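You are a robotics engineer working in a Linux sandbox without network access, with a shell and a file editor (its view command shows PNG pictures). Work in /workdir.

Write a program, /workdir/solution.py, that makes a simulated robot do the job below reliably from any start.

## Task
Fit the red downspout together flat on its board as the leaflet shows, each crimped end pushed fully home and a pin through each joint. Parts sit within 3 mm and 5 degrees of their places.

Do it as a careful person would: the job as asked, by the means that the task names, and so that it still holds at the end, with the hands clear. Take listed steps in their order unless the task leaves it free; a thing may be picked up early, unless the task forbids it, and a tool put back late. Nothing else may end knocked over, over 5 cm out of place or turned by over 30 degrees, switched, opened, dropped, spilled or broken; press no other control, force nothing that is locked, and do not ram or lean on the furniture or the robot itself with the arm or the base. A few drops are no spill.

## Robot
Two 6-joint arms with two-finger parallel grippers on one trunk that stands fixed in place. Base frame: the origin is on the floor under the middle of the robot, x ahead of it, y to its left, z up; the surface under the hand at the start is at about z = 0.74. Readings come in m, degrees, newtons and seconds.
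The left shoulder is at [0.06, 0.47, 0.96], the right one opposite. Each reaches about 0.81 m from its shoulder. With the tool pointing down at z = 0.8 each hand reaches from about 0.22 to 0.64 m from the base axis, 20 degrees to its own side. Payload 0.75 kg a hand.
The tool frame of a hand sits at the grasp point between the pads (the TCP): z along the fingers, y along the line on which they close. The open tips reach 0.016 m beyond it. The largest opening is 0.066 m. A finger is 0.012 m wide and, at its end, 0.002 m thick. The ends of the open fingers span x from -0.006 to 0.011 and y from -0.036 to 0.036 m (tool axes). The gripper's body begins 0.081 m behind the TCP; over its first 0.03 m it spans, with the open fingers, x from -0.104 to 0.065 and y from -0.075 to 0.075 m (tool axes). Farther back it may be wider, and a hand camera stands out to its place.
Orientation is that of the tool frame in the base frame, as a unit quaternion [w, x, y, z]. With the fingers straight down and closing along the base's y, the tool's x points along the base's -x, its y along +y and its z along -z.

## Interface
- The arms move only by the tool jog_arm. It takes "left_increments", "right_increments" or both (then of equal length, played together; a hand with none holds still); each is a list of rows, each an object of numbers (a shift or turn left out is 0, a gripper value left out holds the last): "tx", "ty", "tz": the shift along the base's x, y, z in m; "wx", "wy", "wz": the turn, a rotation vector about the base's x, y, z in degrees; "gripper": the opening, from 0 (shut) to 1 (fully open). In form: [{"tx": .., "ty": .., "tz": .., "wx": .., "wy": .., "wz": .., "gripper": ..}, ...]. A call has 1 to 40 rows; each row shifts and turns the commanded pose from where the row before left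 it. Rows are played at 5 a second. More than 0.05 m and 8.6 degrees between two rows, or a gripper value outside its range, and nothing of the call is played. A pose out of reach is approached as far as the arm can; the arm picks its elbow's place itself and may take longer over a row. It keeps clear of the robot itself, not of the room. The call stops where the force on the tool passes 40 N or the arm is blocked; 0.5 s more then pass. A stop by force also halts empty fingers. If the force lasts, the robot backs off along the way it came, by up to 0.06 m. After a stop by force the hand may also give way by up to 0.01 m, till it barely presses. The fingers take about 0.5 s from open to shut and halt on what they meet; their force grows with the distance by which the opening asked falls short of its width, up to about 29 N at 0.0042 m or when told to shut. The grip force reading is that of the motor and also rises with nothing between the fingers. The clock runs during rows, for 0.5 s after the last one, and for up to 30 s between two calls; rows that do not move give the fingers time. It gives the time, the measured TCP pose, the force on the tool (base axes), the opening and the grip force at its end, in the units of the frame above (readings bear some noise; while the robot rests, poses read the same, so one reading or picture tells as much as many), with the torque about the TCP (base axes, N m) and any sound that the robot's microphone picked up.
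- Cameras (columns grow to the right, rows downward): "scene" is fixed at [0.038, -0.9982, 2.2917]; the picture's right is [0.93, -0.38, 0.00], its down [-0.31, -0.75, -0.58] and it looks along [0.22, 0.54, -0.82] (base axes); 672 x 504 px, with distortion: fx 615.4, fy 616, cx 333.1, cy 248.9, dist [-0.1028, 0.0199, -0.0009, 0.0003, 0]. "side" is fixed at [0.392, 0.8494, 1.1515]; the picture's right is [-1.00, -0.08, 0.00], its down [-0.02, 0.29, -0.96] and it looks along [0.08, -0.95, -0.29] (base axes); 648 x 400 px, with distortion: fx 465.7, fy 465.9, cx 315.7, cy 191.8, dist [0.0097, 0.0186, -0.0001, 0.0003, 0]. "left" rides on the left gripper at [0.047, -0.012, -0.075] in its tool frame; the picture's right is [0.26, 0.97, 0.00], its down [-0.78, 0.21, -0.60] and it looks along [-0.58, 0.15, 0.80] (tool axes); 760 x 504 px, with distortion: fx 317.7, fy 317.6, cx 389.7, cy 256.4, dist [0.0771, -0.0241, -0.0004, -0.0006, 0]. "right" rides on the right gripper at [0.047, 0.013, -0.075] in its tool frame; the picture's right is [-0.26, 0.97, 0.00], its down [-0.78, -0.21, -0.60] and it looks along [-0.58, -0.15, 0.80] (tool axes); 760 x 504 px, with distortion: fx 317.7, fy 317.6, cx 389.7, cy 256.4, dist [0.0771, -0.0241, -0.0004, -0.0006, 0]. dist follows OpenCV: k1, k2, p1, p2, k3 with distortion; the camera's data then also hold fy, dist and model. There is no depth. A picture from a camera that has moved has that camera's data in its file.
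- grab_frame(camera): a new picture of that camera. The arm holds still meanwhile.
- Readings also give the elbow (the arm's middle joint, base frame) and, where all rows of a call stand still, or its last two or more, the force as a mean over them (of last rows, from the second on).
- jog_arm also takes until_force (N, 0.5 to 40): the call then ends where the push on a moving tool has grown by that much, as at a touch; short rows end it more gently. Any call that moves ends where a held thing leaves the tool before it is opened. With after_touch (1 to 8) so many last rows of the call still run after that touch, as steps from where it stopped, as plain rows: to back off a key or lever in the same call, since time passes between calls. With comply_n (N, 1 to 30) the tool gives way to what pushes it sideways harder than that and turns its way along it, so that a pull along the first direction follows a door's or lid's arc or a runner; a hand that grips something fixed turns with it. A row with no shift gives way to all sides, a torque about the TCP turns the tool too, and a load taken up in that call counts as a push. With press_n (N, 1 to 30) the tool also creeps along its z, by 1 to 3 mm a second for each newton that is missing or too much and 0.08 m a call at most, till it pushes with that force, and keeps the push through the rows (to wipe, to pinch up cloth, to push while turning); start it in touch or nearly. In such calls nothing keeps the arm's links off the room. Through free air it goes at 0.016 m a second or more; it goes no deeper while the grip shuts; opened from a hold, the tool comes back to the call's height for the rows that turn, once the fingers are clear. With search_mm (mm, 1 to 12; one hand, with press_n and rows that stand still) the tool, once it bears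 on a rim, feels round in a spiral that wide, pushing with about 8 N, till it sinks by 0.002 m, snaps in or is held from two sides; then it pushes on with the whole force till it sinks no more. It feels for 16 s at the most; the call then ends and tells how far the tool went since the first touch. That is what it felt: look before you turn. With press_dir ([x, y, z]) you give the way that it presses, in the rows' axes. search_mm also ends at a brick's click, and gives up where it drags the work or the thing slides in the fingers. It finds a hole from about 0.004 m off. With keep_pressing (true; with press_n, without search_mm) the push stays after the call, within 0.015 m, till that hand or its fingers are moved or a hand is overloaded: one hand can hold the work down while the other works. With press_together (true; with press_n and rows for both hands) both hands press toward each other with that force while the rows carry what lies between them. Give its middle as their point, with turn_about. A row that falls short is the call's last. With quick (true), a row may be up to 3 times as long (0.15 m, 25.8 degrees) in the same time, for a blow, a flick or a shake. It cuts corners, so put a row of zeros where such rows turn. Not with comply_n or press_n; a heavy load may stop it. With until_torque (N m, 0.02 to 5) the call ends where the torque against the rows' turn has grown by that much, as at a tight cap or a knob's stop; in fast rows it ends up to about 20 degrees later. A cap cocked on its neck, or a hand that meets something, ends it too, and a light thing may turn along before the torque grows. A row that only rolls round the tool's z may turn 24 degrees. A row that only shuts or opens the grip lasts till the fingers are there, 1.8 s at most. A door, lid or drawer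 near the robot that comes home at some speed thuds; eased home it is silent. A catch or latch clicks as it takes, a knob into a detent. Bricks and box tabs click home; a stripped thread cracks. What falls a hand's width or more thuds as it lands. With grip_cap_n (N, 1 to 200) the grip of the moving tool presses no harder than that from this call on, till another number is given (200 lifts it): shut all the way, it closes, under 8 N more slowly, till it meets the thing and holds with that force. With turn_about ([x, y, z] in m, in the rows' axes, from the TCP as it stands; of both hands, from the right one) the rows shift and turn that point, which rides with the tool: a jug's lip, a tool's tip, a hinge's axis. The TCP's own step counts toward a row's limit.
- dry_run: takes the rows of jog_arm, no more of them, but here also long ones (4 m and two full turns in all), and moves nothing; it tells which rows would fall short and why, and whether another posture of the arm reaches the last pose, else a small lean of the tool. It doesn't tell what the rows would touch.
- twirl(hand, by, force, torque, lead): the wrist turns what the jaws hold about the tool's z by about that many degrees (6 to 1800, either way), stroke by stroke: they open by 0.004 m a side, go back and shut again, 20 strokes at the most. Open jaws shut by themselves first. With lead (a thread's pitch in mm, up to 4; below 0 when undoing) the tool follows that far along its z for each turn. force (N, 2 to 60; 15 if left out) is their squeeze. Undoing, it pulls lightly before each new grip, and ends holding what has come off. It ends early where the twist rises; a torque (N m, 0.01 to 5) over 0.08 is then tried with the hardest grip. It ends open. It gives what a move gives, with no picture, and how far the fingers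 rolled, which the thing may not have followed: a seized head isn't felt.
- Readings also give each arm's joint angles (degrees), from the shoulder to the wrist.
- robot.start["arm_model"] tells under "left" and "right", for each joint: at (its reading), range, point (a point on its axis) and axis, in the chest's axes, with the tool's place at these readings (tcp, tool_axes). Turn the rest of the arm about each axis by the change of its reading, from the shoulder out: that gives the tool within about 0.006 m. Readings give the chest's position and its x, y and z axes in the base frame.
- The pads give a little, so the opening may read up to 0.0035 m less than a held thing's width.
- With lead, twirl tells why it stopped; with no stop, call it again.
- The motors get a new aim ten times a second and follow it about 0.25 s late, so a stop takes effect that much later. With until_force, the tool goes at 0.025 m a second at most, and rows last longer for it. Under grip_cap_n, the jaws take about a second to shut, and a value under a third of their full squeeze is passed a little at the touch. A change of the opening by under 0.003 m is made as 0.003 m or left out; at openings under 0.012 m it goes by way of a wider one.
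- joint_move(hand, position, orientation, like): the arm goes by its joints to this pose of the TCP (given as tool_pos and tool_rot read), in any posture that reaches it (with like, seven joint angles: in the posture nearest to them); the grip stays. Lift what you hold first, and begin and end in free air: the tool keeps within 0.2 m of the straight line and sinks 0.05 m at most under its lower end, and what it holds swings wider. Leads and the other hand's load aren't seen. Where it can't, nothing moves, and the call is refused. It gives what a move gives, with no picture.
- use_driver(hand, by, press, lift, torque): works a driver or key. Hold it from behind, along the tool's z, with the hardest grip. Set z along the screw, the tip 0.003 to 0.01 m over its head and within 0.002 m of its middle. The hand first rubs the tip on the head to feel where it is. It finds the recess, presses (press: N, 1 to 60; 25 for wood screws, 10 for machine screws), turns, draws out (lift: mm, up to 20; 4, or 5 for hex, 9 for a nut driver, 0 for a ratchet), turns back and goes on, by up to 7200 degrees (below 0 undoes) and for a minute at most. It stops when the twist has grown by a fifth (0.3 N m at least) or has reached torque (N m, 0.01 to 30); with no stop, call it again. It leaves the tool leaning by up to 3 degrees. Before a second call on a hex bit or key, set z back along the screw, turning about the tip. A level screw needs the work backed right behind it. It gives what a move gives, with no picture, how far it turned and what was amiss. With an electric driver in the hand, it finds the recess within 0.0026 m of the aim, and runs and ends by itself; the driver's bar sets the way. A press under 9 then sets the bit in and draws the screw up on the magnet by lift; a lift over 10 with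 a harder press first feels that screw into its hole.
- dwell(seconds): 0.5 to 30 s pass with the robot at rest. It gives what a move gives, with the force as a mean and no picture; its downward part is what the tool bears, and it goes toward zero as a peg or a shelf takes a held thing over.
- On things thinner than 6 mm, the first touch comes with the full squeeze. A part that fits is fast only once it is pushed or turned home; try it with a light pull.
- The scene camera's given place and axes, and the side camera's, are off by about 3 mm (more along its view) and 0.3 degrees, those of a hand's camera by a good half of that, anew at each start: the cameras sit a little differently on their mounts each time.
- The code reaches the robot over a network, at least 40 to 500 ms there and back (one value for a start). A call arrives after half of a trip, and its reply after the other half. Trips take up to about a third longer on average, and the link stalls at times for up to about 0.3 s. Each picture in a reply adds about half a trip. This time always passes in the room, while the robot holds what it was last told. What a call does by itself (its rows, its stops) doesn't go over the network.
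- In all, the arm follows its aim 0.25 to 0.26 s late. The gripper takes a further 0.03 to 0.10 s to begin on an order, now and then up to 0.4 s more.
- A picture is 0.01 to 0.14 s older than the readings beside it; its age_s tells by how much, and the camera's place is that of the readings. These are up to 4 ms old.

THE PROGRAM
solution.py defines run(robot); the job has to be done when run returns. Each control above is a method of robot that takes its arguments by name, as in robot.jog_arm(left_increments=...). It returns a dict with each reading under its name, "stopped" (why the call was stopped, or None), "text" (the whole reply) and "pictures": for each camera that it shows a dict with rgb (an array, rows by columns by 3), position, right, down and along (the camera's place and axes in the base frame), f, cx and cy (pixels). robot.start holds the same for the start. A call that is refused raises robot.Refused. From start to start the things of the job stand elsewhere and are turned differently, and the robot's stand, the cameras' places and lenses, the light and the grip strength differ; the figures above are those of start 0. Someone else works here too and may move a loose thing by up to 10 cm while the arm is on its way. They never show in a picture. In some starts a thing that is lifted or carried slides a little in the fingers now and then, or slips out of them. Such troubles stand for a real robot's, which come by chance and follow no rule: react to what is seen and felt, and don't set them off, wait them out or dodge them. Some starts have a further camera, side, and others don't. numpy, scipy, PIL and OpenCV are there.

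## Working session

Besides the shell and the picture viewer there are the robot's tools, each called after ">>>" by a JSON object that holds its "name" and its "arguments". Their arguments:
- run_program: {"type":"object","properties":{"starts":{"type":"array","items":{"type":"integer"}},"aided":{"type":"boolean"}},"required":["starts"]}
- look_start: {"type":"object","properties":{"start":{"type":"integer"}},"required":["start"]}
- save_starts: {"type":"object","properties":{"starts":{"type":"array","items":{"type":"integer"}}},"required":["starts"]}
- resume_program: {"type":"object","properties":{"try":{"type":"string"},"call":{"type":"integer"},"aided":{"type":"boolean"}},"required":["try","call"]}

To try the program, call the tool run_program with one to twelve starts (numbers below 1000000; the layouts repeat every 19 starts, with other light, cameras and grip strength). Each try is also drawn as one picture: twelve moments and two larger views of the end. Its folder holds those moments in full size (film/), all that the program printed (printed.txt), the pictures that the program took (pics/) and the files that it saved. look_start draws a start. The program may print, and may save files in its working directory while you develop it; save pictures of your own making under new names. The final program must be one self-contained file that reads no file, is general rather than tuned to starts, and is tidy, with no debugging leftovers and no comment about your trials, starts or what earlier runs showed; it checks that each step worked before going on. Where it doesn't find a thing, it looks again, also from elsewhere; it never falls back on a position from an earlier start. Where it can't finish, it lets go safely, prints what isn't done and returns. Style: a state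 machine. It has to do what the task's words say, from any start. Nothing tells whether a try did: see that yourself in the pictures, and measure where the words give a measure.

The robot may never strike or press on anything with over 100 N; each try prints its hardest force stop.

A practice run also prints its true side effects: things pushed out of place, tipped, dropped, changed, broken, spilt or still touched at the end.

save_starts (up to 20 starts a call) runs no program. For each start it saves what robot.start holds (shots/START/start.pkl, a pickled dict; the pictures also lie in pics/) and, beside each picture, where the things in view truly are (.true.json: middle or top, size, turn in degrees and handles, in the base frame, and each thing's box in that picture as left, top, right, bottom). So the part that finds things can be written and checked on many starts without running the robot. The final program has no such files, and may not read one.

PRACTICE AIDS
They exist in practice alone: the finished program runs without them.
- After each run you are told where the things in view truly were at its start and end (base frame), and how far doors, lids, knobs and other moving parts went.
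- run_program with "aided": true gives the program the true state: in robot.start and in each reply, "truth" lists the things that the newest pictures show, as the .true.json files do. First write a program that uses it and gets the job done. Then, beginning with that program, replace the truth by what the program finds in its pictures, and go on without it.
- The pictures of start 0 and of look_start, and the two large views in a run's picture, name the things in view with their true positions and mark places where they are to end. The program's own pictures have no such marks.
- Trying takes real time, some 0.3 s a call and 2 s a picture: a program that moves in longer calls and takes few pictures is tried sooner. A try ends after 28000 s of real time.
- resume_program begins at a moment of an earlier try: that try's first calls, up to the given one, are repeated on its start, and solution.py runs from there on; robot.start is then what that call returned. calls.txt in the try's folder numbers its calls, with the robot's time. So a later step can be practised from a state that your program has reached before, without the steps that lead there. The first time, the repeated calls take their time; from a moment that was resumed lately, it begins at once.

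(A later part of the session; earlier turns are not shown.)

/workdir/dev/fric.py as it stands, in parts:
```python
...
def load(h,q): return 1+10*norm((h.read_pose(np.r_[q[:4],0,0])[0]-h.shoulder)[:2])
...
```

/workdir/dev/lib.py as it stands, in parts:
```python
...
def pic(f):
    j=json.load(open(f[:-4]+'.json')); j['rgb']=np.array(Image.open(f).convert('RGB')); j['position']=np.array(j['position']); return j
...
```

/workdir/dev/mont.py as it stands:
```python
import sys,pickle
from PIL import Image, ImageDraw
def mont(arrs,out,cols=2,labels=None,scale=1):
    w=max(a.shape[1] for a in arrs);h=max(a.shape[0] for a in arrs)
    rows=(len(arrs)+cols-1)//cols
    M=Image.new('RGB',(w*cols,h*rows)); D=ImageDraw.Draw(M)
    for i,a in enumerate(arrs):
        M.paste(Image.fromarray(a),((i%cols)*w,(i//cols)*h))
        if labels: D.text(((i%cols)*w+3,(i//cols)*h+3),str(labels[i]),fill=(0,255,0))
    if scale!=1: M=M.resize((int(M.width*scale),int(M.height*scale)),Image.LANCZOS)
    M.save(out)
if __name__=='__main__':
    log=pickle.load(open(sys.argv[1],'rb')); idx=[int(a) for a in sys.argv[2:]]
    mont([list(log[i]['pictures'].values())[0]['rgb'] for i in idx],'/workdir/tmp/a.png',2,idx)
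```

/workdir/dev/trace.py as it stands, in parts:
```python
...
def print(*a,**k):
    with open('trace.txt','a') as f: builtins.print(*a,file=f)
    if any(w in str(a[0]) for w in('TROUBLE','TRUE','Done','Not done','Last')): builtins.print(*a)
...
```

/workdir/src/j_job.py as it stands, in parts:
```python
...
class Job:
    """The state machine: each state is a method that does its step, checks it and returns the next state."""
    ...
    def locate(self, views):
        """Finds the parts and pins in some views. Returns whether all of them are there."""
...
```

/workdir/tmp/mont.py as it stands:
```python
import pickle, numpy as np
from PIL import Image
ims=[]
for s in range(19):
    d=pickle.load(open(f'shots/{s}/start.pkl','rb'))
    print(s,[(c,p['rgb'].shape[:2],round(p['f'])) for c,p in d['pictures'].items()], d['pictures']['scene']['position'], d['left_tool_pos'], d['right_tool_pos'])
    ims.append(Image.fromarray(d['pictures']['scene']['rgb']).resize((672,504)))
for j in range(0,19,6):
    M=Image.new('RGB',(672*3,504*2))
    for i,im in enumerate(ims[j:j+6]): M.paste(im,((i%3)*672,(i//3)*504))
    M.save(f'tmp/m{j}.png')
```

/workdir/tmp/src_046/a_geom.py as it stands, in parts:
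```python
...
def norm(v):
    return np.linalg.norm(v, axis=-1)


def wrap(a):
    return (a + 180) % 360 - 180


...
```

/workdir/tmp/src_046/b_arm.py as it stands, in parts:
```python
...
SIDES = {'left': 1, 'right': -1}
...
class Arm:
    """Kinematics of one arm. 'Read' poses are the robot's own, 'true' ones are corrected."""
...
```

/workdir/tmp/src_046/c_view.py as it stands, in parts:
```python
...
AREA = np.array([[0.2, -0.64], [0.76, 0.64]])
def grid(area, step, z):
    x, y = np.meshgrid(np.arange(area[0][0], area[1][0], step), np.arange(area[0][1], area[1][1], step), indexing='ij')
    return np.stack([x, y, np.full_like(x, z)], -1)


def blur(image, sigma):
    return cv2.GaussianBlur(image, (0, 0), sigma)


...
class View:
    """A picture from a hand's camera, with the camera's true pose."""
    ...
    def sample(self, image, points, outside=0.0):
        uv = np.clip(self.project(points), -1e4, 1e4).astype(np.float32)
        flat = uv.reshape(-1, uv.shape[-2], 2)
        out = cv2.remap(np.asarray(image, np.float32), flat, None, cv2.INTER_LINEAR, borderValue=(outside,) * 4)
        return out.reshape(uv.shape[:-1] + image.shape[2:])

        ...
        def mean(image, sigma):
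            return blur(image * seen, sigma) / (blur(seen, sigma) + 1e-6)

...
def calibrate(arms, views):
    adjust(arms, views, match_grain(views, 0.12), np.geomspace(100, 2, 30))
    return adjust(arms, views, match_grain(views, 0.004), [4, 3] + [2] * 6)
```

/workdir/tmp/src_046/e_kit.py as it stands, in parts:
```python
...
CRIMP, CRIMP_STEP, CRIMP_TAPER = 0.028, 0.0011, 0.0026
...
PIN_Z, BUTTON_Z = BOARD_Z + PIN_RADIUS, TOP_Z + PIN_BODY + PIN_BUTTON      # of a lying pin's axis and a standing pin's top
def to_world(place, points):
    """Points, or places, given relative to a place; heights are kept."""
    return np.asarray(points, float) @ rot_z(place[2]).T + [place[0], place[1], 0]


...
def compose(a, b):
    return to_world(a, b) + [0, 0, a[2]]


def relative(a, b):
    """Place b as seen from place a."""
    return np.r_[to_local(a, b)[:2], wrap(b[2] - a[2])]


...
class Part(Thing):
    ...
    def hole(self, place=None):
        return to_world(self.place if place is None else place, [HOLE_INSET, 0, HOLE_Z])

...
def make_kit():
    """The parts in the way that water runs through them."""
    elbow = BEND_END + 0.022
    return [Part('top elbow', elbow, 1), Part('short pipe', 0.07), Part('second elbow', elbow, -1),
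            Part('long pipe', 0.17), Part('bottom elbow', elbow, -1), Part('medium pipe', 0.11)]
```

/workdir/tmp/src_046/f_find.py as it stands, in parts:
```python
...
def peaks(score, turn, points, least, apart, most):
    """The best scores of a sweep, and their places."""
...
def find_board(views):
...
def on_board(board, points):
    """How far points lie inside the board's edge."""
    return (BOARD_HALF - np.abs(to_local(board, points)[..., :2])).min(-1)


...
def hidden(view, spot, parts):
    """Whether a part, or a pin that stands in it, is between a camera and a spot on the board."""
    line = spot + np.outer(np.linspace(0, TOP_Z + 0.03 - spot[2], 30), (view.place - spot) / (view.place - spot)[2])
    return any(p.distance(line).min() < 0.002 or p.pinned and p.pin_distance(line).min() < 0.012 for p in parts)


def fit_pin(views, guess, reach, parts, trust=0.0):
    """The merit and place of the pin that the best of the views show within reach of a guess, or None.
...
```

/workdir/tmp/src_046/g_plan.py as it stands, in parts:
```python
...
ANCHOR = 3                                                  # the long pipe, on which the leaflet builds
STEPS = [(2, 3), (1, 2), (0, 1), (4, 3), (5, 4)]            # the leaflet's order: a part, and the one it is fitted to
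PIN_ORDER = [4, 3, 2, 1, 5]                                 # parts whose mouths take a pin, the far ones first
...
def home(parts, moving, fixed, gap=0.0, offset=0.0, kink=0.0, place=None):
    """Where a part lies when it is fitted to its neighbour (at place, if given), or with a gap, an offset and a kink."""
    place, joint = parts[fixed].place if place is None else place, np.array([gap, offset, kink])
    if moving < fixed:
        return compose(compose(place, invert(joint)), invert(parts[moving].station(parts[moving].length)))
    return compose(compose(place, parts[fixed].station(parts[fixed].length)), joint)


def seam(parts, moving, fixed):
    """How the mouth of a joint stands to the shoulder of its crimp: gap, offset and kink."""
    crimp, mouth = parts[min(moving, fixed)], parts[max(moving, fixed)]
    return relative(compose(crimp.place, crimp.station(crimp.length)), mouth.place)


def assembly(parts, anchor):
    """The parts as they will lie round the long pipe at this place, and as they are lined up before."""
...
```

View /workdir/tmp/a.png

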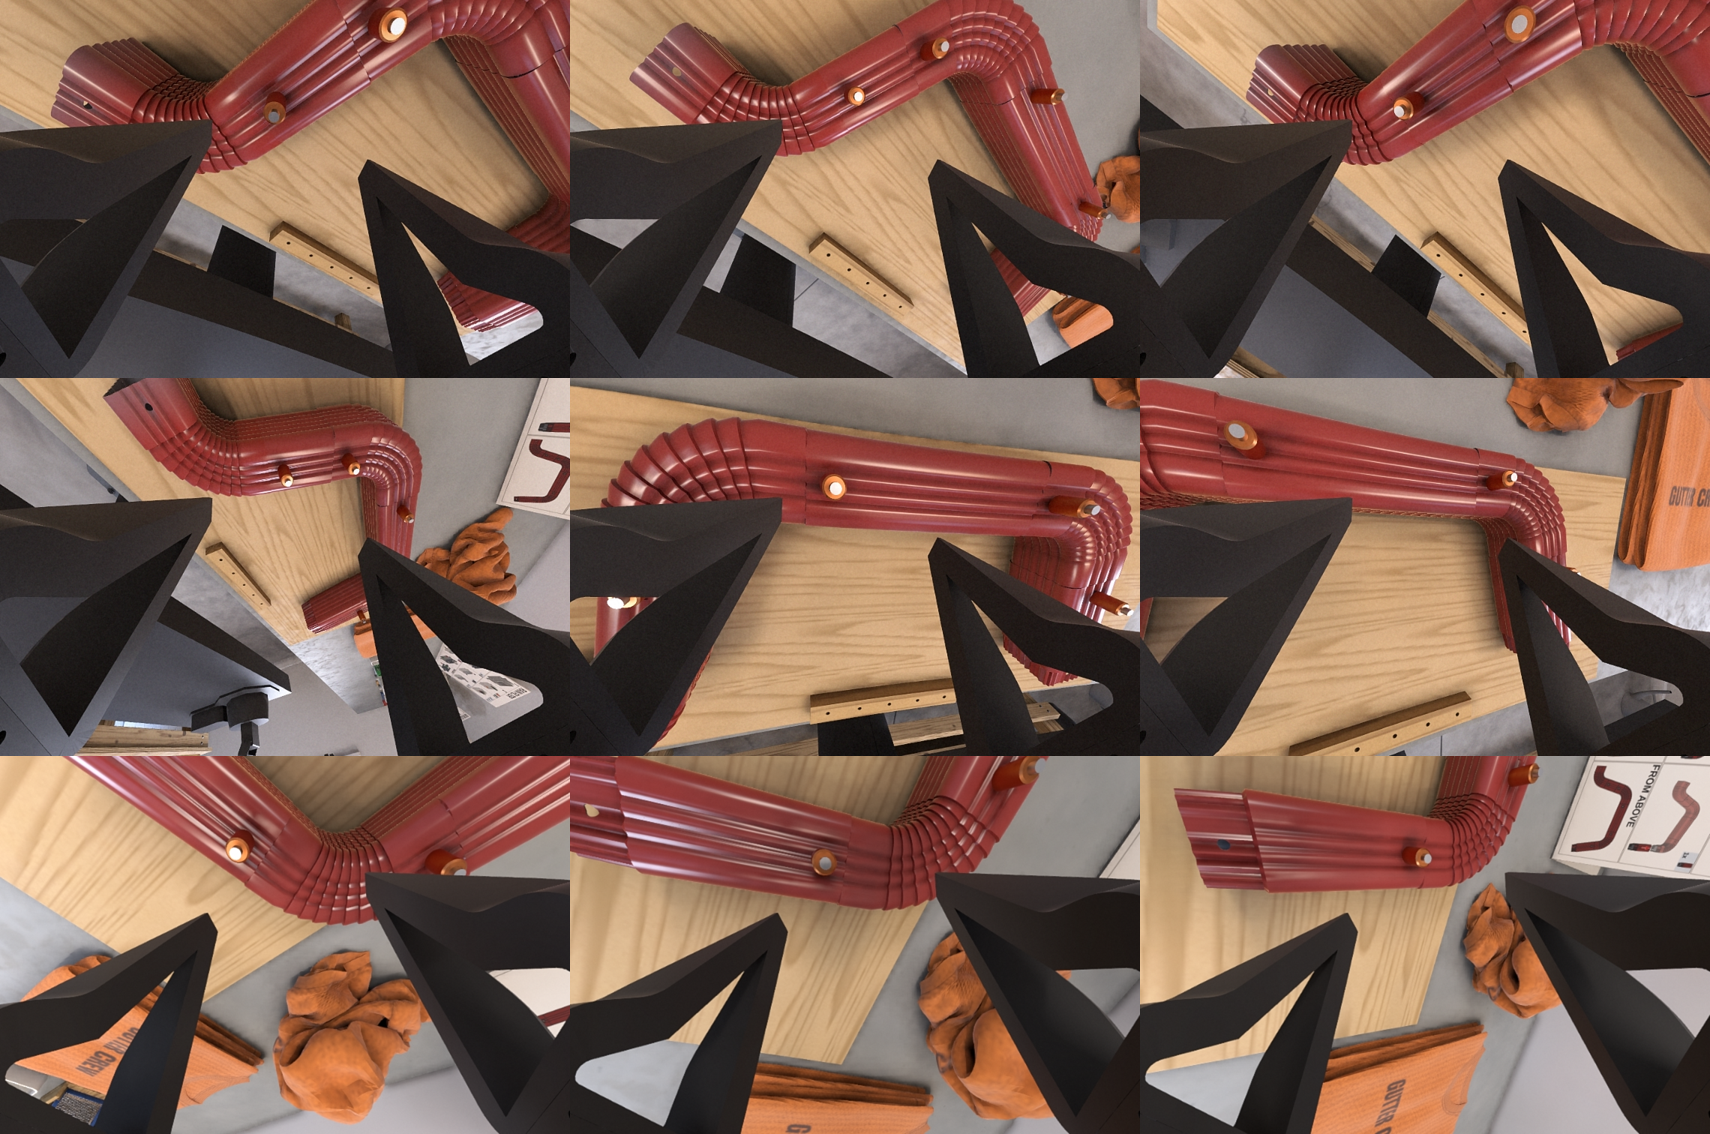

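```bash
cd /workdir; sed -n '/def fine_truth/,/^def /p;/def true_places/,/^def /p' dev/devkit.py; mkdir -p tmp/ends; cat > tmp/ends/046.txt <<'E'
200 .468 .147 -90 .546 .1 -15 .62 .043 -15 .644 -.096 -91 .606 -.231 -91 .507 -.282 -166 | .642 -.182 .645 -.012 .513 .109 .56 -.268 .581 .091
201 .411 .254 -91 .489 .206 -16 .563 .149 -15 .587 .011 -90 .55 -.125 -91 .451 -.177 -166 | .588 .095 .503 -.163 .457 .216 .523 .196 .587 -.076
202 .409 .203 -88 .489 .159 -13 .565 .105 -13 .596 -.032 -88 .564 -.169 -88 .468 -.226 -161 | .592 .052 .598 -.118 .456 .167 .519 -.209 .524 .151
203 .412 .207 -89 .492 .162 -14 .567 .107 -14 .595 -.031 -89 .56 -.168 -90 .462 -.222 -165 | .527 .154 .593 .053 .46 .17 .596 -.118 .514 -.208
204 .468 .202 -91 .547 .153 -16 .62 .094 -16 .642 -.045 -91 .603 -.18 -91 .504 -.229 -166 | .514 .162 .644 .04 .581 .143 .64 -.13 .557 -.217
205 .483 .094 -95 .556 .039 -21 .627 -.024 -19 .641 -.164 -95 .594 -.297 -95 .491 -.34 -170 | .591 .026 .648 -.08 .524 .051 .634 -.25 .545 -.33
206 .414 .26 -92 .491 .211 -17 .563 .153 -17 .585 .014 -91 .546 -.122 -91 .447 -.172 -166 | .583 -.072 .587 .098 .499 -.159
207 .409 .208 -89 .488 .162 -14 .563 .107 -14 .591 -.031 -89 .557 -.169 -89 .46 -.223 -164 | .523 .154 .592 -.117 .455 .17 .513 -.209 .589 .054
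208 .413 .099 -90 .493 .052 -15 .568 -.005 -14 .593 -.144 -90 .557 -.28 -91 .458 -.33 -166 | .593 -.059 .528 .042 .46 .061 .51 -.318 .593 -.229
209 .472 .154 -90 .551 .106 -16 .624 .047 -16 .646 -.092 -91 .609 -.229 -90 .511 -.28 -165 | .585 .096 .563 -.267 .645 -.179 .519 .116 .647 -.008
E
cat > dev/ends.py <<'E'
exec(open('/workdir/dev/lib.py').read())
def mid(p): return np.array([.0654,p.bend*.0358,0]) if p.bend else np.array([(p.length+CRIMP)/2,0,0])
for line in open(sys.argv[1]):
    a,b=line.split('|'); a=a.split(); n=a[0]; v=np.array(a[1:],float).reshape(6,3); pins=np.array(b.split(),float).reshape(-1,2)
    kit=make_kit()
    for p,x in zip(kit,v): p.place=compose(x,-mid(p))
    def offs(anchor):
        fin=assembly(kit,anchor)[0]
        return np.array([(to_world(k.place,mid(k))-to_world(f.place,mid(k)))[:2] for k,f in zip(kit,fin)])*1e3, np.array([wrap(k.place[2]-f.place[2]) for k,f in zip(kit,fin)])
    best=least_squares(lambda d:offs(kit[3].place+d*[.001,.001,1])[0].ravel(),np.zeros(3)).x*[.001,.001,1]
    o,t=offs(kit[3].place+best); oL,tL=offs(kit[3].place)
    rel=[norm(to_world(kit[m].place,mid(kit[m]))-to_world(home(kit,m,f),mid(kit[m])))*1e3 for m,f in STEPS]
    ph=[min(norm(p-k.hole()[:2]) for k in kit[1:])*1e3 for p in pins]
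    print(n,'best fit: max %.1f mm %.1f deg'%(norm(o).max(),abs(t).max()),'| to neighbour max %.1f'%max(rel),'| to long pipe (rounded yaw) max %.1f %.0f deg'%(norm(oL).max(),abs(tL).max()),'| gaps',*['%.1f'%(1e3*seam(kit,*s)[0]) for s in STEPS],'| pins off hole max %.1f (%d)'%(max(ph),len(ph)))
E
python dev/ends.py tmp/ends/046.txt
```

```text
def true_places(T):
    out=[]
    for t in T:
        if 'red' in t['name'] and ('pipe' in t['name'] or 'elbow' in t['name']):
            k,m,a=part(t); out.append((k,t['size'][0],np.r_[m[:2],a]))
    return out
def true_of(p,place,T):
def fine_truth(T):
    """the pinned chain from the rounded true places of all parts and pins"""
    class R: truth=[t for t in T if 'yaw' in t and 'centre' in t and ('red' in t['name'] or 'sheet pin' in t['name'])]
    TT=things(R,(0,np.zeros(3))); P=true_places(TT); kit=make_kit()
    for i,p in enumerate(kit):
        c=[q for k,l,q in P if k==p.bend and (k or abs(l-p.length-CRIMP)<.01)]; p.place=max(c,key=lambda q:q[1]*(1 if i==2 else -1))
    pins=np.array([t['p'][:2] for t in TT if 'sheet pin' in t['name'] and t['tilt']<3])
    mid=lambda p:np.array([.0654,p.bend*.0358,0]) if p.bend else np.array([(p.length+CRIMP)/2,0,0])
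    def chain(x):
        pl={ANCHOR:kit[3].place+x[:3]}
        for n,(m,f) in enumerate(STEPS): pl[m]=home(kit,m,f,x[8+n]*1e-3,x[13+n]*1e-3,x[3+n],pl[f])
        return [pl[i] for i in range(6)]
    def res(x):
        pl=chain(x); r=[relative(compose(p.place,mid(p)),compose(q,mid(p)))/[.0004,.0004,.3] for p,q in zip(kit,pl)]
        for i in PIN_ORDER:
            d=pins-kit[i].hole(pl[i])[:2]; d0=norm(pins-kit[i].hole()[:2])
            if d0.min()<.005: r.append(d[d0.argmin()]/.0004)
        return np.r_[np.concatenate(r),(x[8:13]-.4)/.5,x[13:]/.4]
    x=least_squares(res,np.zeros(18),x_scale='jac').x
    for p,q in zip(kit,chain(x)): p.place=q
    return kit
200 best fit: max 1.1 mm 0.6 deg | to neighbour max 1.5 | to long pipe (rounded yaw) max 3.2 1 deg | gaps 1.2 -0.2 -0.3 -0.8 0.5 | pins off hole max 1.1 (5)
201 best fit: max 0.7 mm 0.5 deg | to neighbour max 1.6 | to long pipe (rounded yaw) max 2.6 1 deg | gaps 0.1 -0.2 0.4 0.2 0.8 | pins off hole max 1.0 (5)
202 best fit: max 0.9 mm 2.0 deg | to neighbour max 1.5 | to long pipe (rounded yaw) max 1.5 2 deg | gaps 0.1 -0.2 -0.0 -0.6 0.7 | pins off hole max 1.1 (5)
203 best fit: max 1.2 mm 0.8 deg | to neighbour max 1.9 | to long pipe (rounded yaw) max 2.8 1 deg | gaps 0.6 -0.3 0.7 0.6 0.8 | pins off hole max 1.0 (5)
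204 best fit: max 1.4 mm 0.3 deg | to neighbour max 1.6 | to long pipe (rounded yaw) max 2.5 0 deg | gaps 0.7 0.0 1.6 -0.7 0.1 | pins off hole max 1.2 (5)
205 best fit: max 1.6 mm 1.3 deg | to neighbour max 1.4 | to long pipe (rounded yaw) max 3.1 1 deg | gaps 0.8 1.3 -0.4 0.2 1.0 | pins off hole max 1.0 (5)
206 best fit: max 0.9 mm 0.6 deg | to neighbour max 1.5 | to long pipe (rounded yaw) max 2.7 1 deg | gaps 0.3 -0.6 0.1 0.3 0.3 | pins off hole max 0.5 (3)
207 best fit: max 1.0 mm 0.0 deg | to neighbour max 1.2 | to long pipe (rounded yaw) max 1.4 0 deg | gaps 0.6 -0.3 -0.1 1.0 0.3 | pins off hole max 1.4 (5)
208 best fit: max 1.6 mm 1.0 deg | to neighbour max 1.6 | to long pipe (rounded yaw) max 3.0 1 deg | gaps 1.6 0.2 1.6 0.2 0.3 | pins off hole max 1.4 (5)
209 best fit: max 1.8 mm 0.8 deg | to neighbour max 1.7 | to long pipe (rounded yaw) max 2.5 1 deg | gaps 0.7 0.0 0.9 0.6 0.0 | pins off hole max 1.0 (5)
```

```bash
cd /workdir; cat >> dev/ends.py <<'E'
    def chain(x):
        pl={ANCHOR:kit[3].place+x[:3]}
        for n,(m,f) in enumerate(STEPS): pl[m]=home(kit,m,f,x[8+n]*1e-3,x[13+n]*1e-3,x[3+n],pl[f])
        return [pl[i] for i in range(6)]
    def res(x):
        pl=chain(x); r=[relative(compose(p.place,mid(p)),compose(q,mid(p)))/[.0004,.0004,.3] for p,q in zip(kit,pl)]
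        for i in PIN_ORDER:
            d=pins-kit[i].hole(pl[i])[:2]; d0=norm(pins-kit[i].hole()[:2])
            if d0.min()<.005: r.append(d[d0.argmin()]/.0004)
        return np.r_[np.concatenate(r),(x[8:13]-.4)/.5,x[13:]/.4]
    x=least_squares(res,np.zeros(18),x_scale='jac').x
    for p,q in zip(kit,chain(x)): p.place=q
    print('      chain fit, to long pipe',norm(offs(kit[3].place)[0]).round(1))
E
python dev/ends.py tmp/ends/046.txt | grep chain; for n in 200 201 202 203 204 205 206 207 208 209; do python - $n <<'E'
import sys,re
L=[l.split() for l in open(f'/workdir/runs/046_start{sys.argv[1]}/calls.txt') if l[0].isdigit()]
s=''.join('g' if 'grab' in l[-1] else 'j' for l in L)
print(sys.argv[1],[(m.start(),len(m.group())) for m in re.finditer(r'(jg){9,}j{1,3}(jg){9,}',s)])
E
done; head -3 runs/046_start205/calls.txt
```

```text
      chain fit, to long pipe [2.6 1.5 0.7 0.  0.3 0.6]
      chain fit, to long pipe [0.8 0.  0.1 0.  0.9 2.1]
      chain fit, to long pipe [0.1 0.1 0.1 0.  0.9 1.5]
      chain fit, to long pipe [0.6 0.3 0.5 0.  1.2 2.6]
      chain fit, to long pipe [1.5 0.5 0.3 0.  0.1 0.5]
      chain fit, to long pipe [2.4 2.2 0.7 0.  0.3 1.2]
      chain fit, to long pipe [1.5 1.  0.4 0.  0.2 0.7]
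      chain fit, to long pipe [0.2 0.2 0.2 0.  1.  1.7]
      chain fit, to long pipe [2.3 1.3 0.5 0.  0.6 2.4]
      chain fit, to long pipe [1.5 2.1 1.1 0.  1.5 2.5]
200 [(2, 45)]
201 [(2, 45), (383, 45)]
202 [(2, 45)]
203 [(2, 45), (83, 45)]
204 [(2, 45)]
205 [(2, 45), (133, 45), (612, 46)]
206 [(2, 45)]
207 [(2, 45)]
208 [(2, 45), (150, 45), (196, 45), (242, 45)]
209 [(2, 45)]
1 4.3 s jog_arm
2 8.6 s jog_arm
3 11.1 s jog_arm
```

```bash
cd /workdir; cat > dev/before.py <<'E'
import sys,glob; sys.path.insert(0,'/workdir/dev')
from mont import mont
from PIL import Image; import numpy as np
def pics(run):
    L=[l.split() for l in open(f'/workdir/runs/{run}/calls.txt') if l[0].isdigit()]
    calls=[int(l[0]) for l in L if 'grab' in l[-1]]
    fs=sorted(glob.glob(f'/workdir/runs/{run}/pics/*.png'),key=lambda f:int(f.split('/')[-1].split('_')[0])); fs=[f for f in fs if '/000_' not in f]
    return dict(zip(calls[::-1],fs[::-1]))
if __name__=='__main__':
    ims=[];lab=[]
    for a in sys.argv[1:]:
        run,call,n=a.split(':'); P=pics(run); cs=sorted(c for c in P if c<=int(call))[-int(n):]
        for c in cs: ims.append(np.array(Image.open(P[c]).convert('RGB').resize((507,336)))); lab.append(f'{run[-3:]} {c}')
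    mont(ims,'/workdir/tmp/a.png',3,lab)
E
python dev/before.py 046_start201:383:3 046_start203:83:3 046_start205:133:3 046_start205:612:3 046_start208:150:3
```

```text
(no output)
```

View /workdir/tmp/a.png

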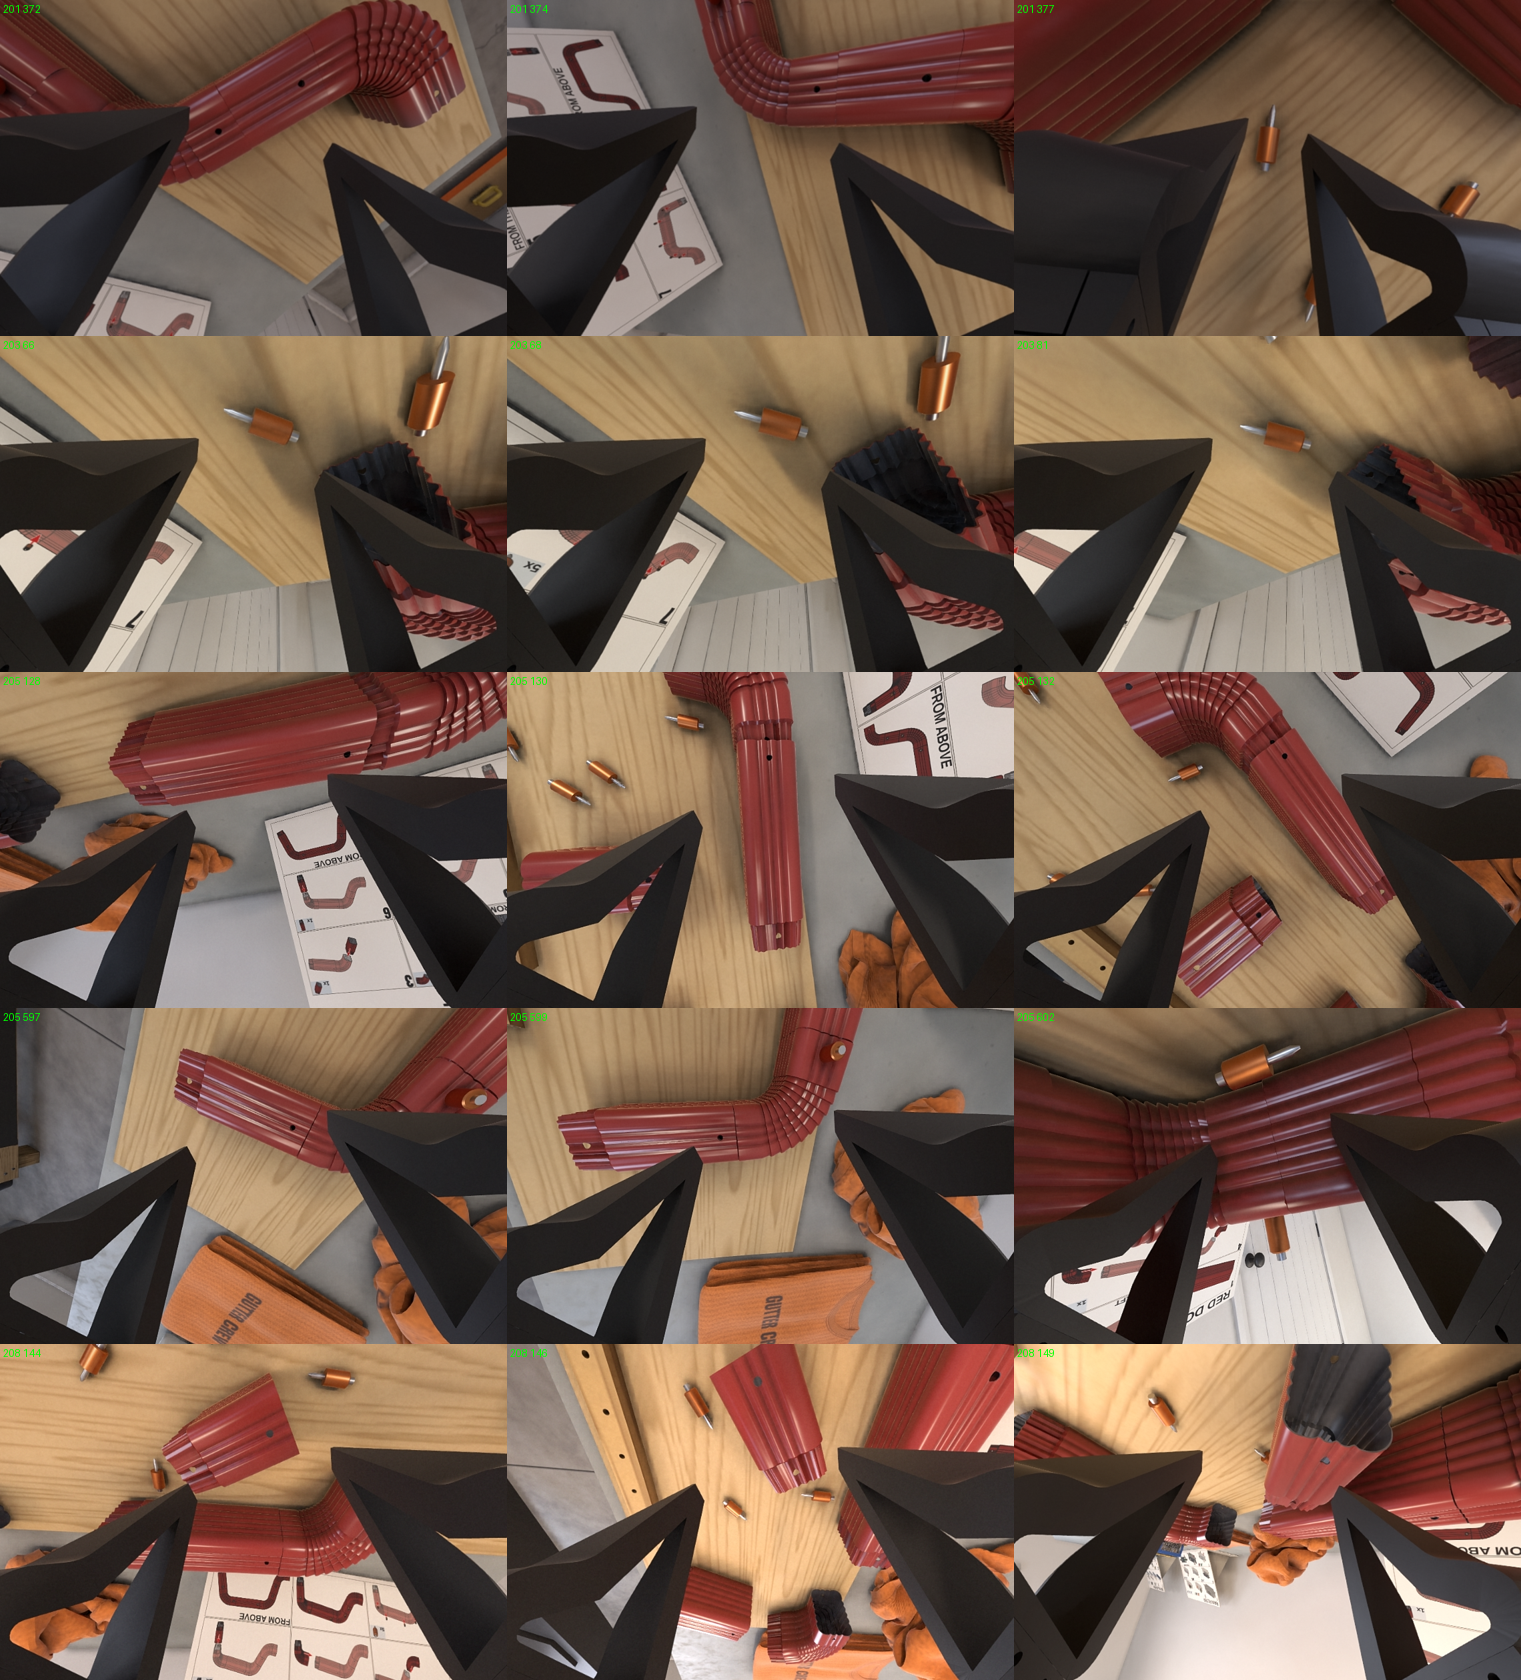

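```bash
cd /workdir; python - <<'E'
import sys; sys.path.insert(0,'dev')
from before import *
P=pics('046_start208'); cs=[c for c in sorted(P) if c in (157,159,163,165,167,180,182,186,188,190)]+[c for c in sorted(P) if 286<=c<=310][:2]
print([c for c in sorted(P) if 120<c<330])
cs=[c for c in sorted(P) if 150<c<196]; cs=cs[3:5]+cs[6:9]+cs[14:16]+cs[17:20]+[c for c in sorted(P) if 287<=c<=320][:2]
mont([np.array(Image.open(P[c]).convert('RGB').resize((507,336))) for c in cs],'tmp/a.png',3,cs)
E
```

```text
[125, 127, 129, 131, 144, 146, 149, 152, 154, 156, 158, 160, 162, 164, 166, 168, 170, 172, 175, 177, 179, 181, 183, 185, 187, 189, 191, 193, 195, 198, 200, 202, 204, 206, 208, 210, 212, 214, 216, 218, 221, 223, 225, 227, 229, 231, 233, 235, 237, 239, 241, 244, 246, 248, 250, 252, 254, 256, 258, 260, 262, 264, 267, 269, 271, 273, 275, 277, 279, 281, 283, 285, 287, 290, 302, 304, 306, 308, 329]
```

View /workdir/tmp/a.png

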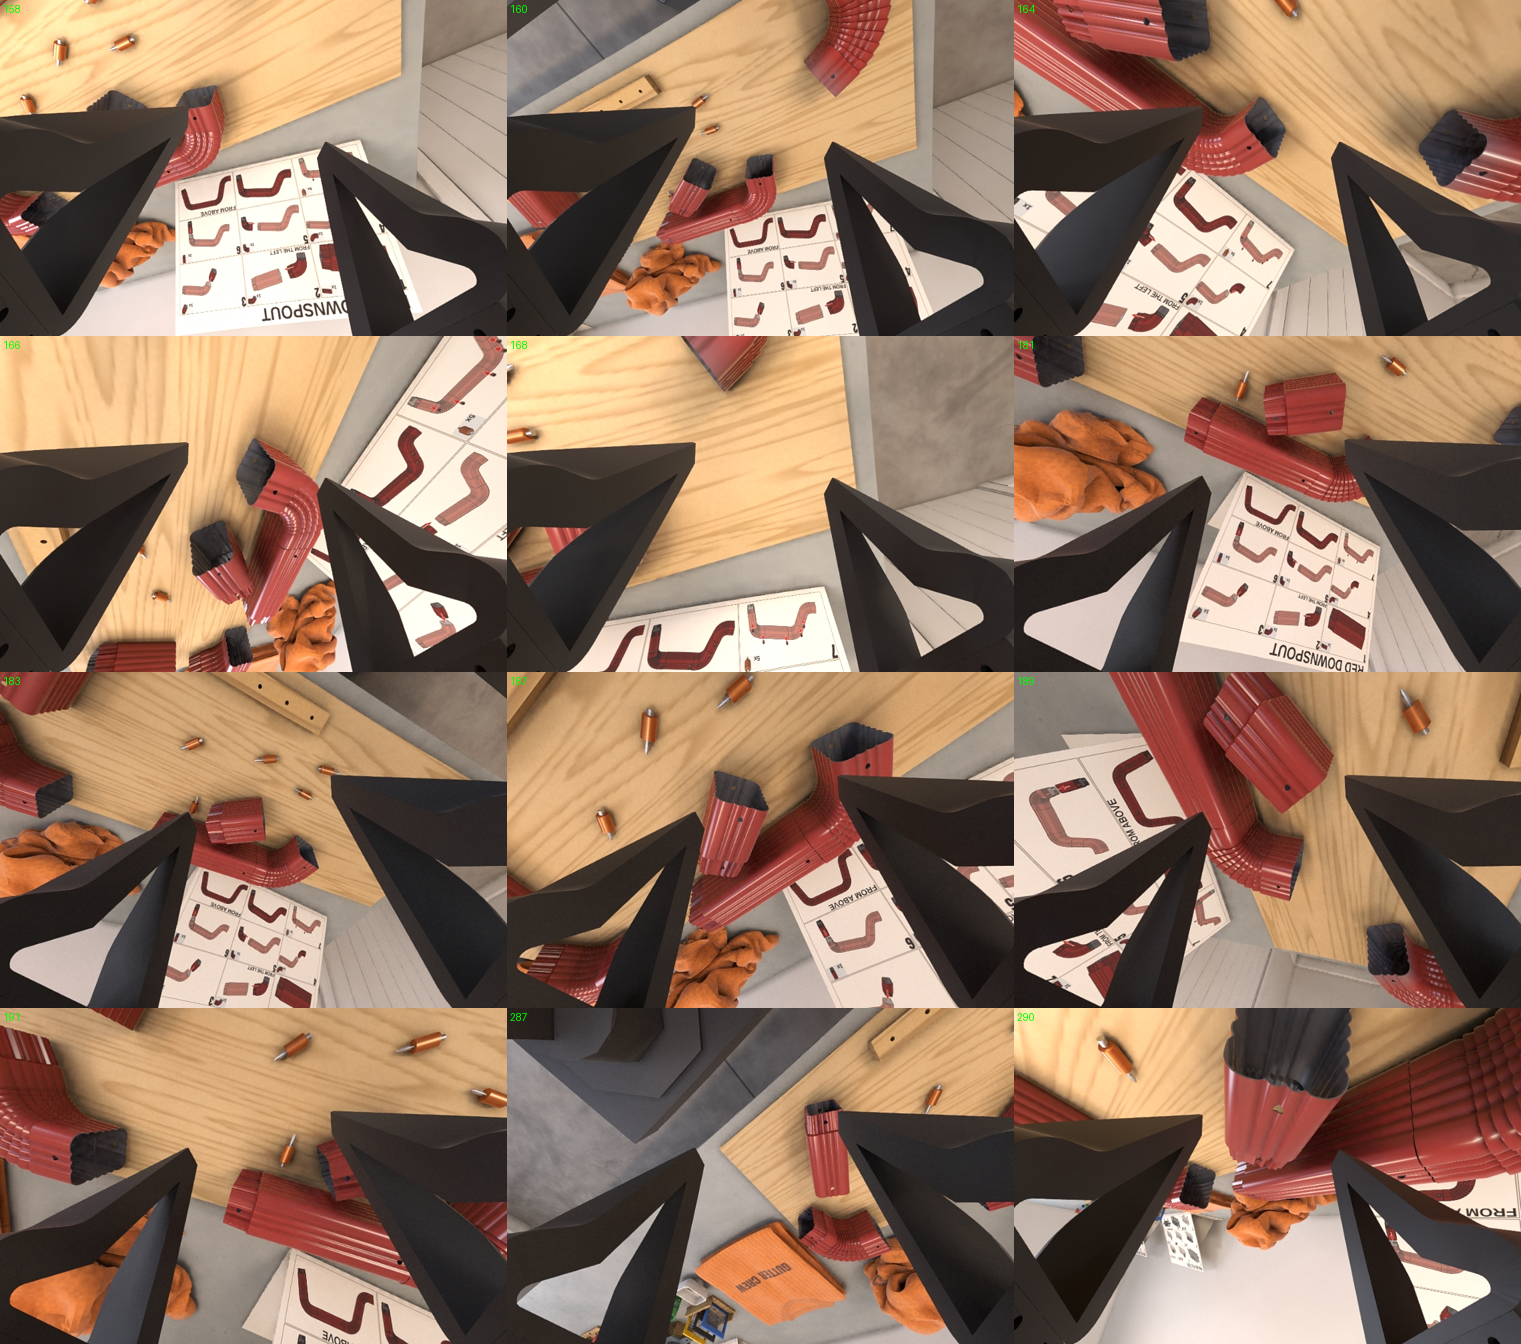

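```bash
cd /workdir; cat > dev/clean.py <<'E'
exec(open('/workdir/dev/lib.py').read())
from before import pics
def clean_job(run):
    """calibrates from the first survey of a run without a log"""
    P=pics(run); arms={s:Arm(s) for s in SIDES}
    def view(c): return View(arms[P[c].split('_')[-1][:-4]],pic(P[c]))
    V=[view(c) for c in sorted(P)[:22]]; calibrate(list(arms.values()),V)
    j=Job.__new__(Job); j.hands=list(arms.values()); j.board=find_board(V); j.parts=make_kit(); j.pins=[]; j.pushes=collections.Counter(); j.driven=[]
    j.locate(V); return j,P,view
def state(j): return ' '.join('BSALCM'[i]+str(None if p.place is None else p.place.round(3)) for i,p in enumerate(j.parts))+' pins '+' '.join(str(p.place.round(3)) for p in j.pins)
E
cat > tmp/q15.py <<'E'
exec(open('/workdir/dev/clean.py').read())
j,P,view=clean_job('046_start208'); print(state(j)); j.pushes[STEPS[0]]=1
V=[]
for a,b in((150,196),(196,242),(242,288)):
    V+=[view(c) for c in sorted(P) if a<c<b]; print(j.locate(V),state(j),flush=True)
pickle.dump((j,V),open('tmp/q15.pkl','wb'))
E
time python tmp/q15.py
```

```text
B[  0.403   0.2   115.018] S[ 0.462 -0.155 95.798] A[  0.484   0.292 344.719] L[  0.587  -0.044 269.453] C[  0.585  -0.399 269.883] M[  0.438  -0.418 153.243] pins [  0.424  -0.012 267.   ] [  0.53   -0.202 177.   ] [  0.45    0.018 132.   ] [  0.528  -0.023 303.   ] [  0.423  -0.216 315.   ]
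False B[  0.403   0.2   114.976] S[  0.478  -0.069 301.806] A[  0.511   0.046 344.34 ] L[  0.59   -0.046 269.068] C[  0.585  -0.399 269.989] M[  0.438  -0.418 513.301] pins [  0.416  -0.011 267.   ] [  0.53   -0.194 177.   ] [  0.386  -0.1   300.   ] [  0.418  -0.222 315.   ]
False B[  0.403   0.2   114.869] S[  0.478  -0.069 301.781] A[  0.51    0.046 344.208] L[  0.59   -0.046 269.039] C[  0.585  -0.399 269.846] M[  0.438  -0.418 153.301] pins [  0.53   -0.194 177.   ] [  0.386  -0.1   300.   ] [  0.416  -0.011 267.   ] [  0.418  -0.222 315.   ]
True B[  0.403   0.2   115.009] S[  0.478  -0.069 301.863] A[  0.51    0.046 344.483] L[  0.59   -0.046 269.047] C[  0.585  -0.399 269.864] M[  0.438  -0.418 513.249] pins [  0.416  -0.011 267.   ] [  0.418  -0.222 315.   ] [  0.531  -0.194 177.   ] [ 0.362 -0.002 99.   ] [  0.386  -0.1   300.   ]
real	1m14.233s
user	1m22.460s
sys	0m1.460s
```

```bash
cd /workdir; cat > tmp/q16.py <<'E'
exec(open('/workdir/dev/clean.py').read())
j,V=pickle.load(open('tmp/q15.pkl','rb'))
spot=np.array([.362,-.002,PIN_Z])
for n in (22,44,66):
    views=V[:n]; points = grid(AREA, 0.002, PIN_Z)
    orange = sum(v.sample(v.orange, points) for v in views)
    share = blur(orange / (orange + sum(v.sample(v.wood & ~v.orange, points) for v in views) + 0.2), 2)
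    share[on_board(j.board, points) < 0] = 0
    for s,p in peaks(share, share * 0, points, 0.2, 0.018, 14): print(n,round(s,2),p.round(3),fit_pin(views,p,.009,j.parts))
ims=[];lab=[]
patch = grid([spot[:2] - .036, spot[:2] + .036], .0004, PIN_Z)
for k,v in enumerate(V[:44]):
    sight=v.place-spot; w=v.sample(v.lit,patch); near=norm(patch-spot)<.009
    if w[near].any():
        ims.append(v.sample(v.rgb,patch).astype(np.uint8)); lab.append('%d w%.0f h%d'%(k,(w[near]*(sight[2]/(sight@sight))**3).mean(),hidden(v,spot,j.parts)))
mont(ims,'tmp/a.png',6,lab)
E
time python tmp/q16.py
```

```text
22 0.88 [ 0.53  -0.194  0.   ] (np.float64(1.2325081825256348), array([  0.5304,  -0.1943, 177.    ]))
22 0.85 [ 0.42  -0.222  0.   ] (np.float64(1.0548574924468994), array([  0.4176,  -0.2216, 315.    ]))
22 0.78 [ 0.388 -0.102  0.   ] (np.float64(1.139543890953064), array([  0.3863,  -0.1002, 300.    ]))
22 0.7 [ 0.538 -0.47   0.   ] None
22 0.69 [ 0.568 -0.092  0.   ] None
22 0.69 [ 0.36 -0.35  0.  ] None
22 0.65 [ 0.414 -0.01   0.   ] (np.float64(1.3322848081588745), array([  0.4158,  -0.011 , 267.    ]))
22 0.59 [0.36 0.   0.  ] None
22 0.59 [ 0.552 -0.458  0.   ] None
22 0.58 [ 0.414 -0.378  0.   ] None
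22 0.55 [ 0.378 -0.358  0.   ] None
22 0.53 [ 0.566 -0.074  0.   ] None
22 0.53 [ 0.394 -0.368  0.   ] None
22 0.52 [ 0.52  -0.472  0.   ] None
44 0.91 [ 0.53  -0.194  0.   ] (np.float64(1.234448790550232), array([  0.5304,  -0.1943, 177.    ]))
44 0.86 [ 0.536 -0.472  0.   ] None
44 0.86 [ 0.418 -0.22   0.   ] (np.float64(1.1418744325637817), array([  0.4177,  -0.2217, 315.    ]))
44 0.8 [ 0.388 -0.1    0.   ] (np.float64(1.2295044660568237), array([  0.3863,  -0.1003, 300.    ]))
44 0.74 [ 0.568 -0.094  0.   ] None
44 0.74 [ 0.37  -0.356  0.   ] None
44 0.73 [ 0.552 -0.46   0.   ] None
44 0.71 [ 0.518 -0.474  0.   ] None
44 0.66 [ 0.416 -0.008  0.   ] (np.float64(1.2258840799331665), array([  0.4157,  -0.0111, 267.    ]))
44 0.65 [ 0.566 -0.076  0.   ] None
44 0.65 [ 0.422 -0.382  0.   ] None
44 0.62 [ 0.44  -0.392  0.   ] None
44 0.61 [ 0.39  -0.366  0.   ] None
44 0.61 [ 0.526 -0.104  0.   ] None
66 0.91 [ 0.532 -0.194  0.   ] (np.float64(1.2402249574661255), array([  0.531 ,  -0.1943, 177.    ]))
66 0.88 [ 0.536 -0.472  0.   ] None
66 0.87 [ 0.418 -0.222  0.   ] (np.float64(1.264304280281067), array([  0.4177,  -0.2216, 315.    ]))
66 0.8 [ 0.554 -0.458  0.   ] None
66 0.79 [ 0.388 -0.1    0.   ] (np.float64(1.2295044660568237), array([  0.3863,  -0.1003, 300.    ]))
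66 0.78 [ 0.518 -0.476  0.   ] None
66 0.76 [ 0.568 -0.092  0.   ] None
66 0.71 [ 0.368 -0.356  0.   ] None
66 0.7 [ 0.568 -0.074  0.   ] None
66 0.69 [ 0.414 -0.01   0.   ] (np.float64(1.2698825597763062), array([  0.4158,  -0.011 , 267.    ]))
66 0.66 [0.362 0.002 0.   ] (np.float64(1.2295787334442139), array([ 0.3624, -0.0018, 99.    ]))
66 0.62 [ 0.414 -0.378  0.   ] None
66 0.61 [ 0.442 -0.394  0.   ] None
66 0.61 [ 0.526 -0.104  0.   ] None
real	0m15.473s
user	0m14.753s
sys	0m1.050s
```

View /workdir/tmp/a.png

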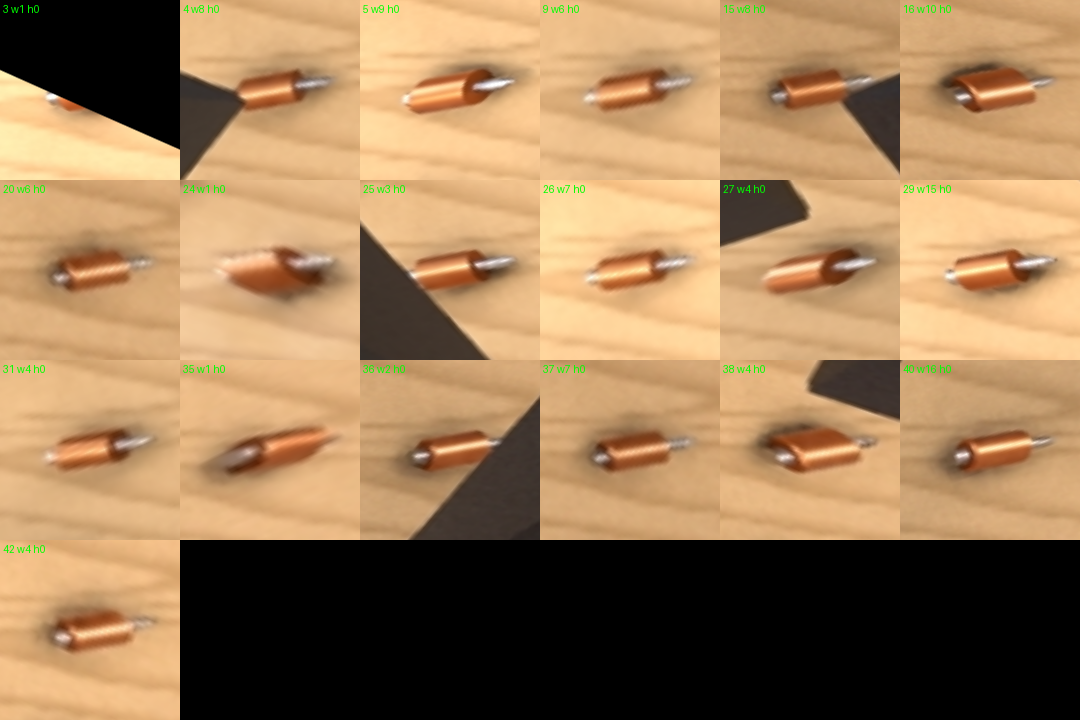

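```bash
cd /workdir; cat > tmp/q17.py <<'E'
exec(open('/workdir/dev/clean.py').read())
j,V=pickle.load(open('tmp/q15.pkl','rb'))
spot=np.array([.362,-.002,PIN_Z]); ims=[];lab=[]
_p=peaks
def peaks(score,turn,points,least,apart,most): return _p(score,turn,points,0,apart,most)
for g in ([.36,0,0],[.362,.002,0]): print(fit_pin(V[:22],np.array(g),.009,j.parts))
patch = grid([spot[:2] - .036, spot[:2] + .036], .0004, PIN_Z)
for k in (4,5,9,15,16,20,29,40):
    v=V[k]; r=fit_pin([v],spot,.009,j.parts); print(k,r)
    ims.append(np.dstack([np.clip(v.sample(v.yellowness,patch)/.3*127+128,0,255)]*3).astype(np.uint8)); lab.append(k)
    ims.append(np.dstack([v.sample(v.lit,patch)*255,v.sample(v.orange,patch)*255,v.sample(v.red,patch)*255]).astype(np.uint8)); lab.append(k)
mont(ims,'tmp/a.png',6,lab)
E
time python tmp/q17.py
```

```text
(np.float64(0.6706680655479431), array([ 0.3618, -0.0017, 99.    ]))
(np.float64(0.6710333824157715), array([ 0.3617, -0.0018, 99.    ]))
4 (np.float64(0.6988894939422607), array([  0.3624,  -0.0016, 102.    ]))
5 (np.float64(0.8174576163291931), array([  0.3631,  -0.0023, 102.    ]))
9 (np.float64(0.6797699332237244), array([  0.3624,  -0.0023, 102.    ]))
15 (np.float64(0.5589833855628967), array([  0.361 ,  -0.0009, 285.    ]))
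16 (np.float64(0.7223342657089233), array([ 0.3617, -0.0009, 99.    ]))
20 (np.float64(0.6397524476051331), array([ 0.3617, -0.0009, 99.    ]))
29 (np.float64(0.8445270657539368), array([  0.3624,  -0.0016, 102.    ]))
40 (np.float64(0.7233645915985107), array([ 0.3624, -0.0002, 99.    ]))
real	0m5.270s
user	0m5.183s
sys	0m0.264s
```

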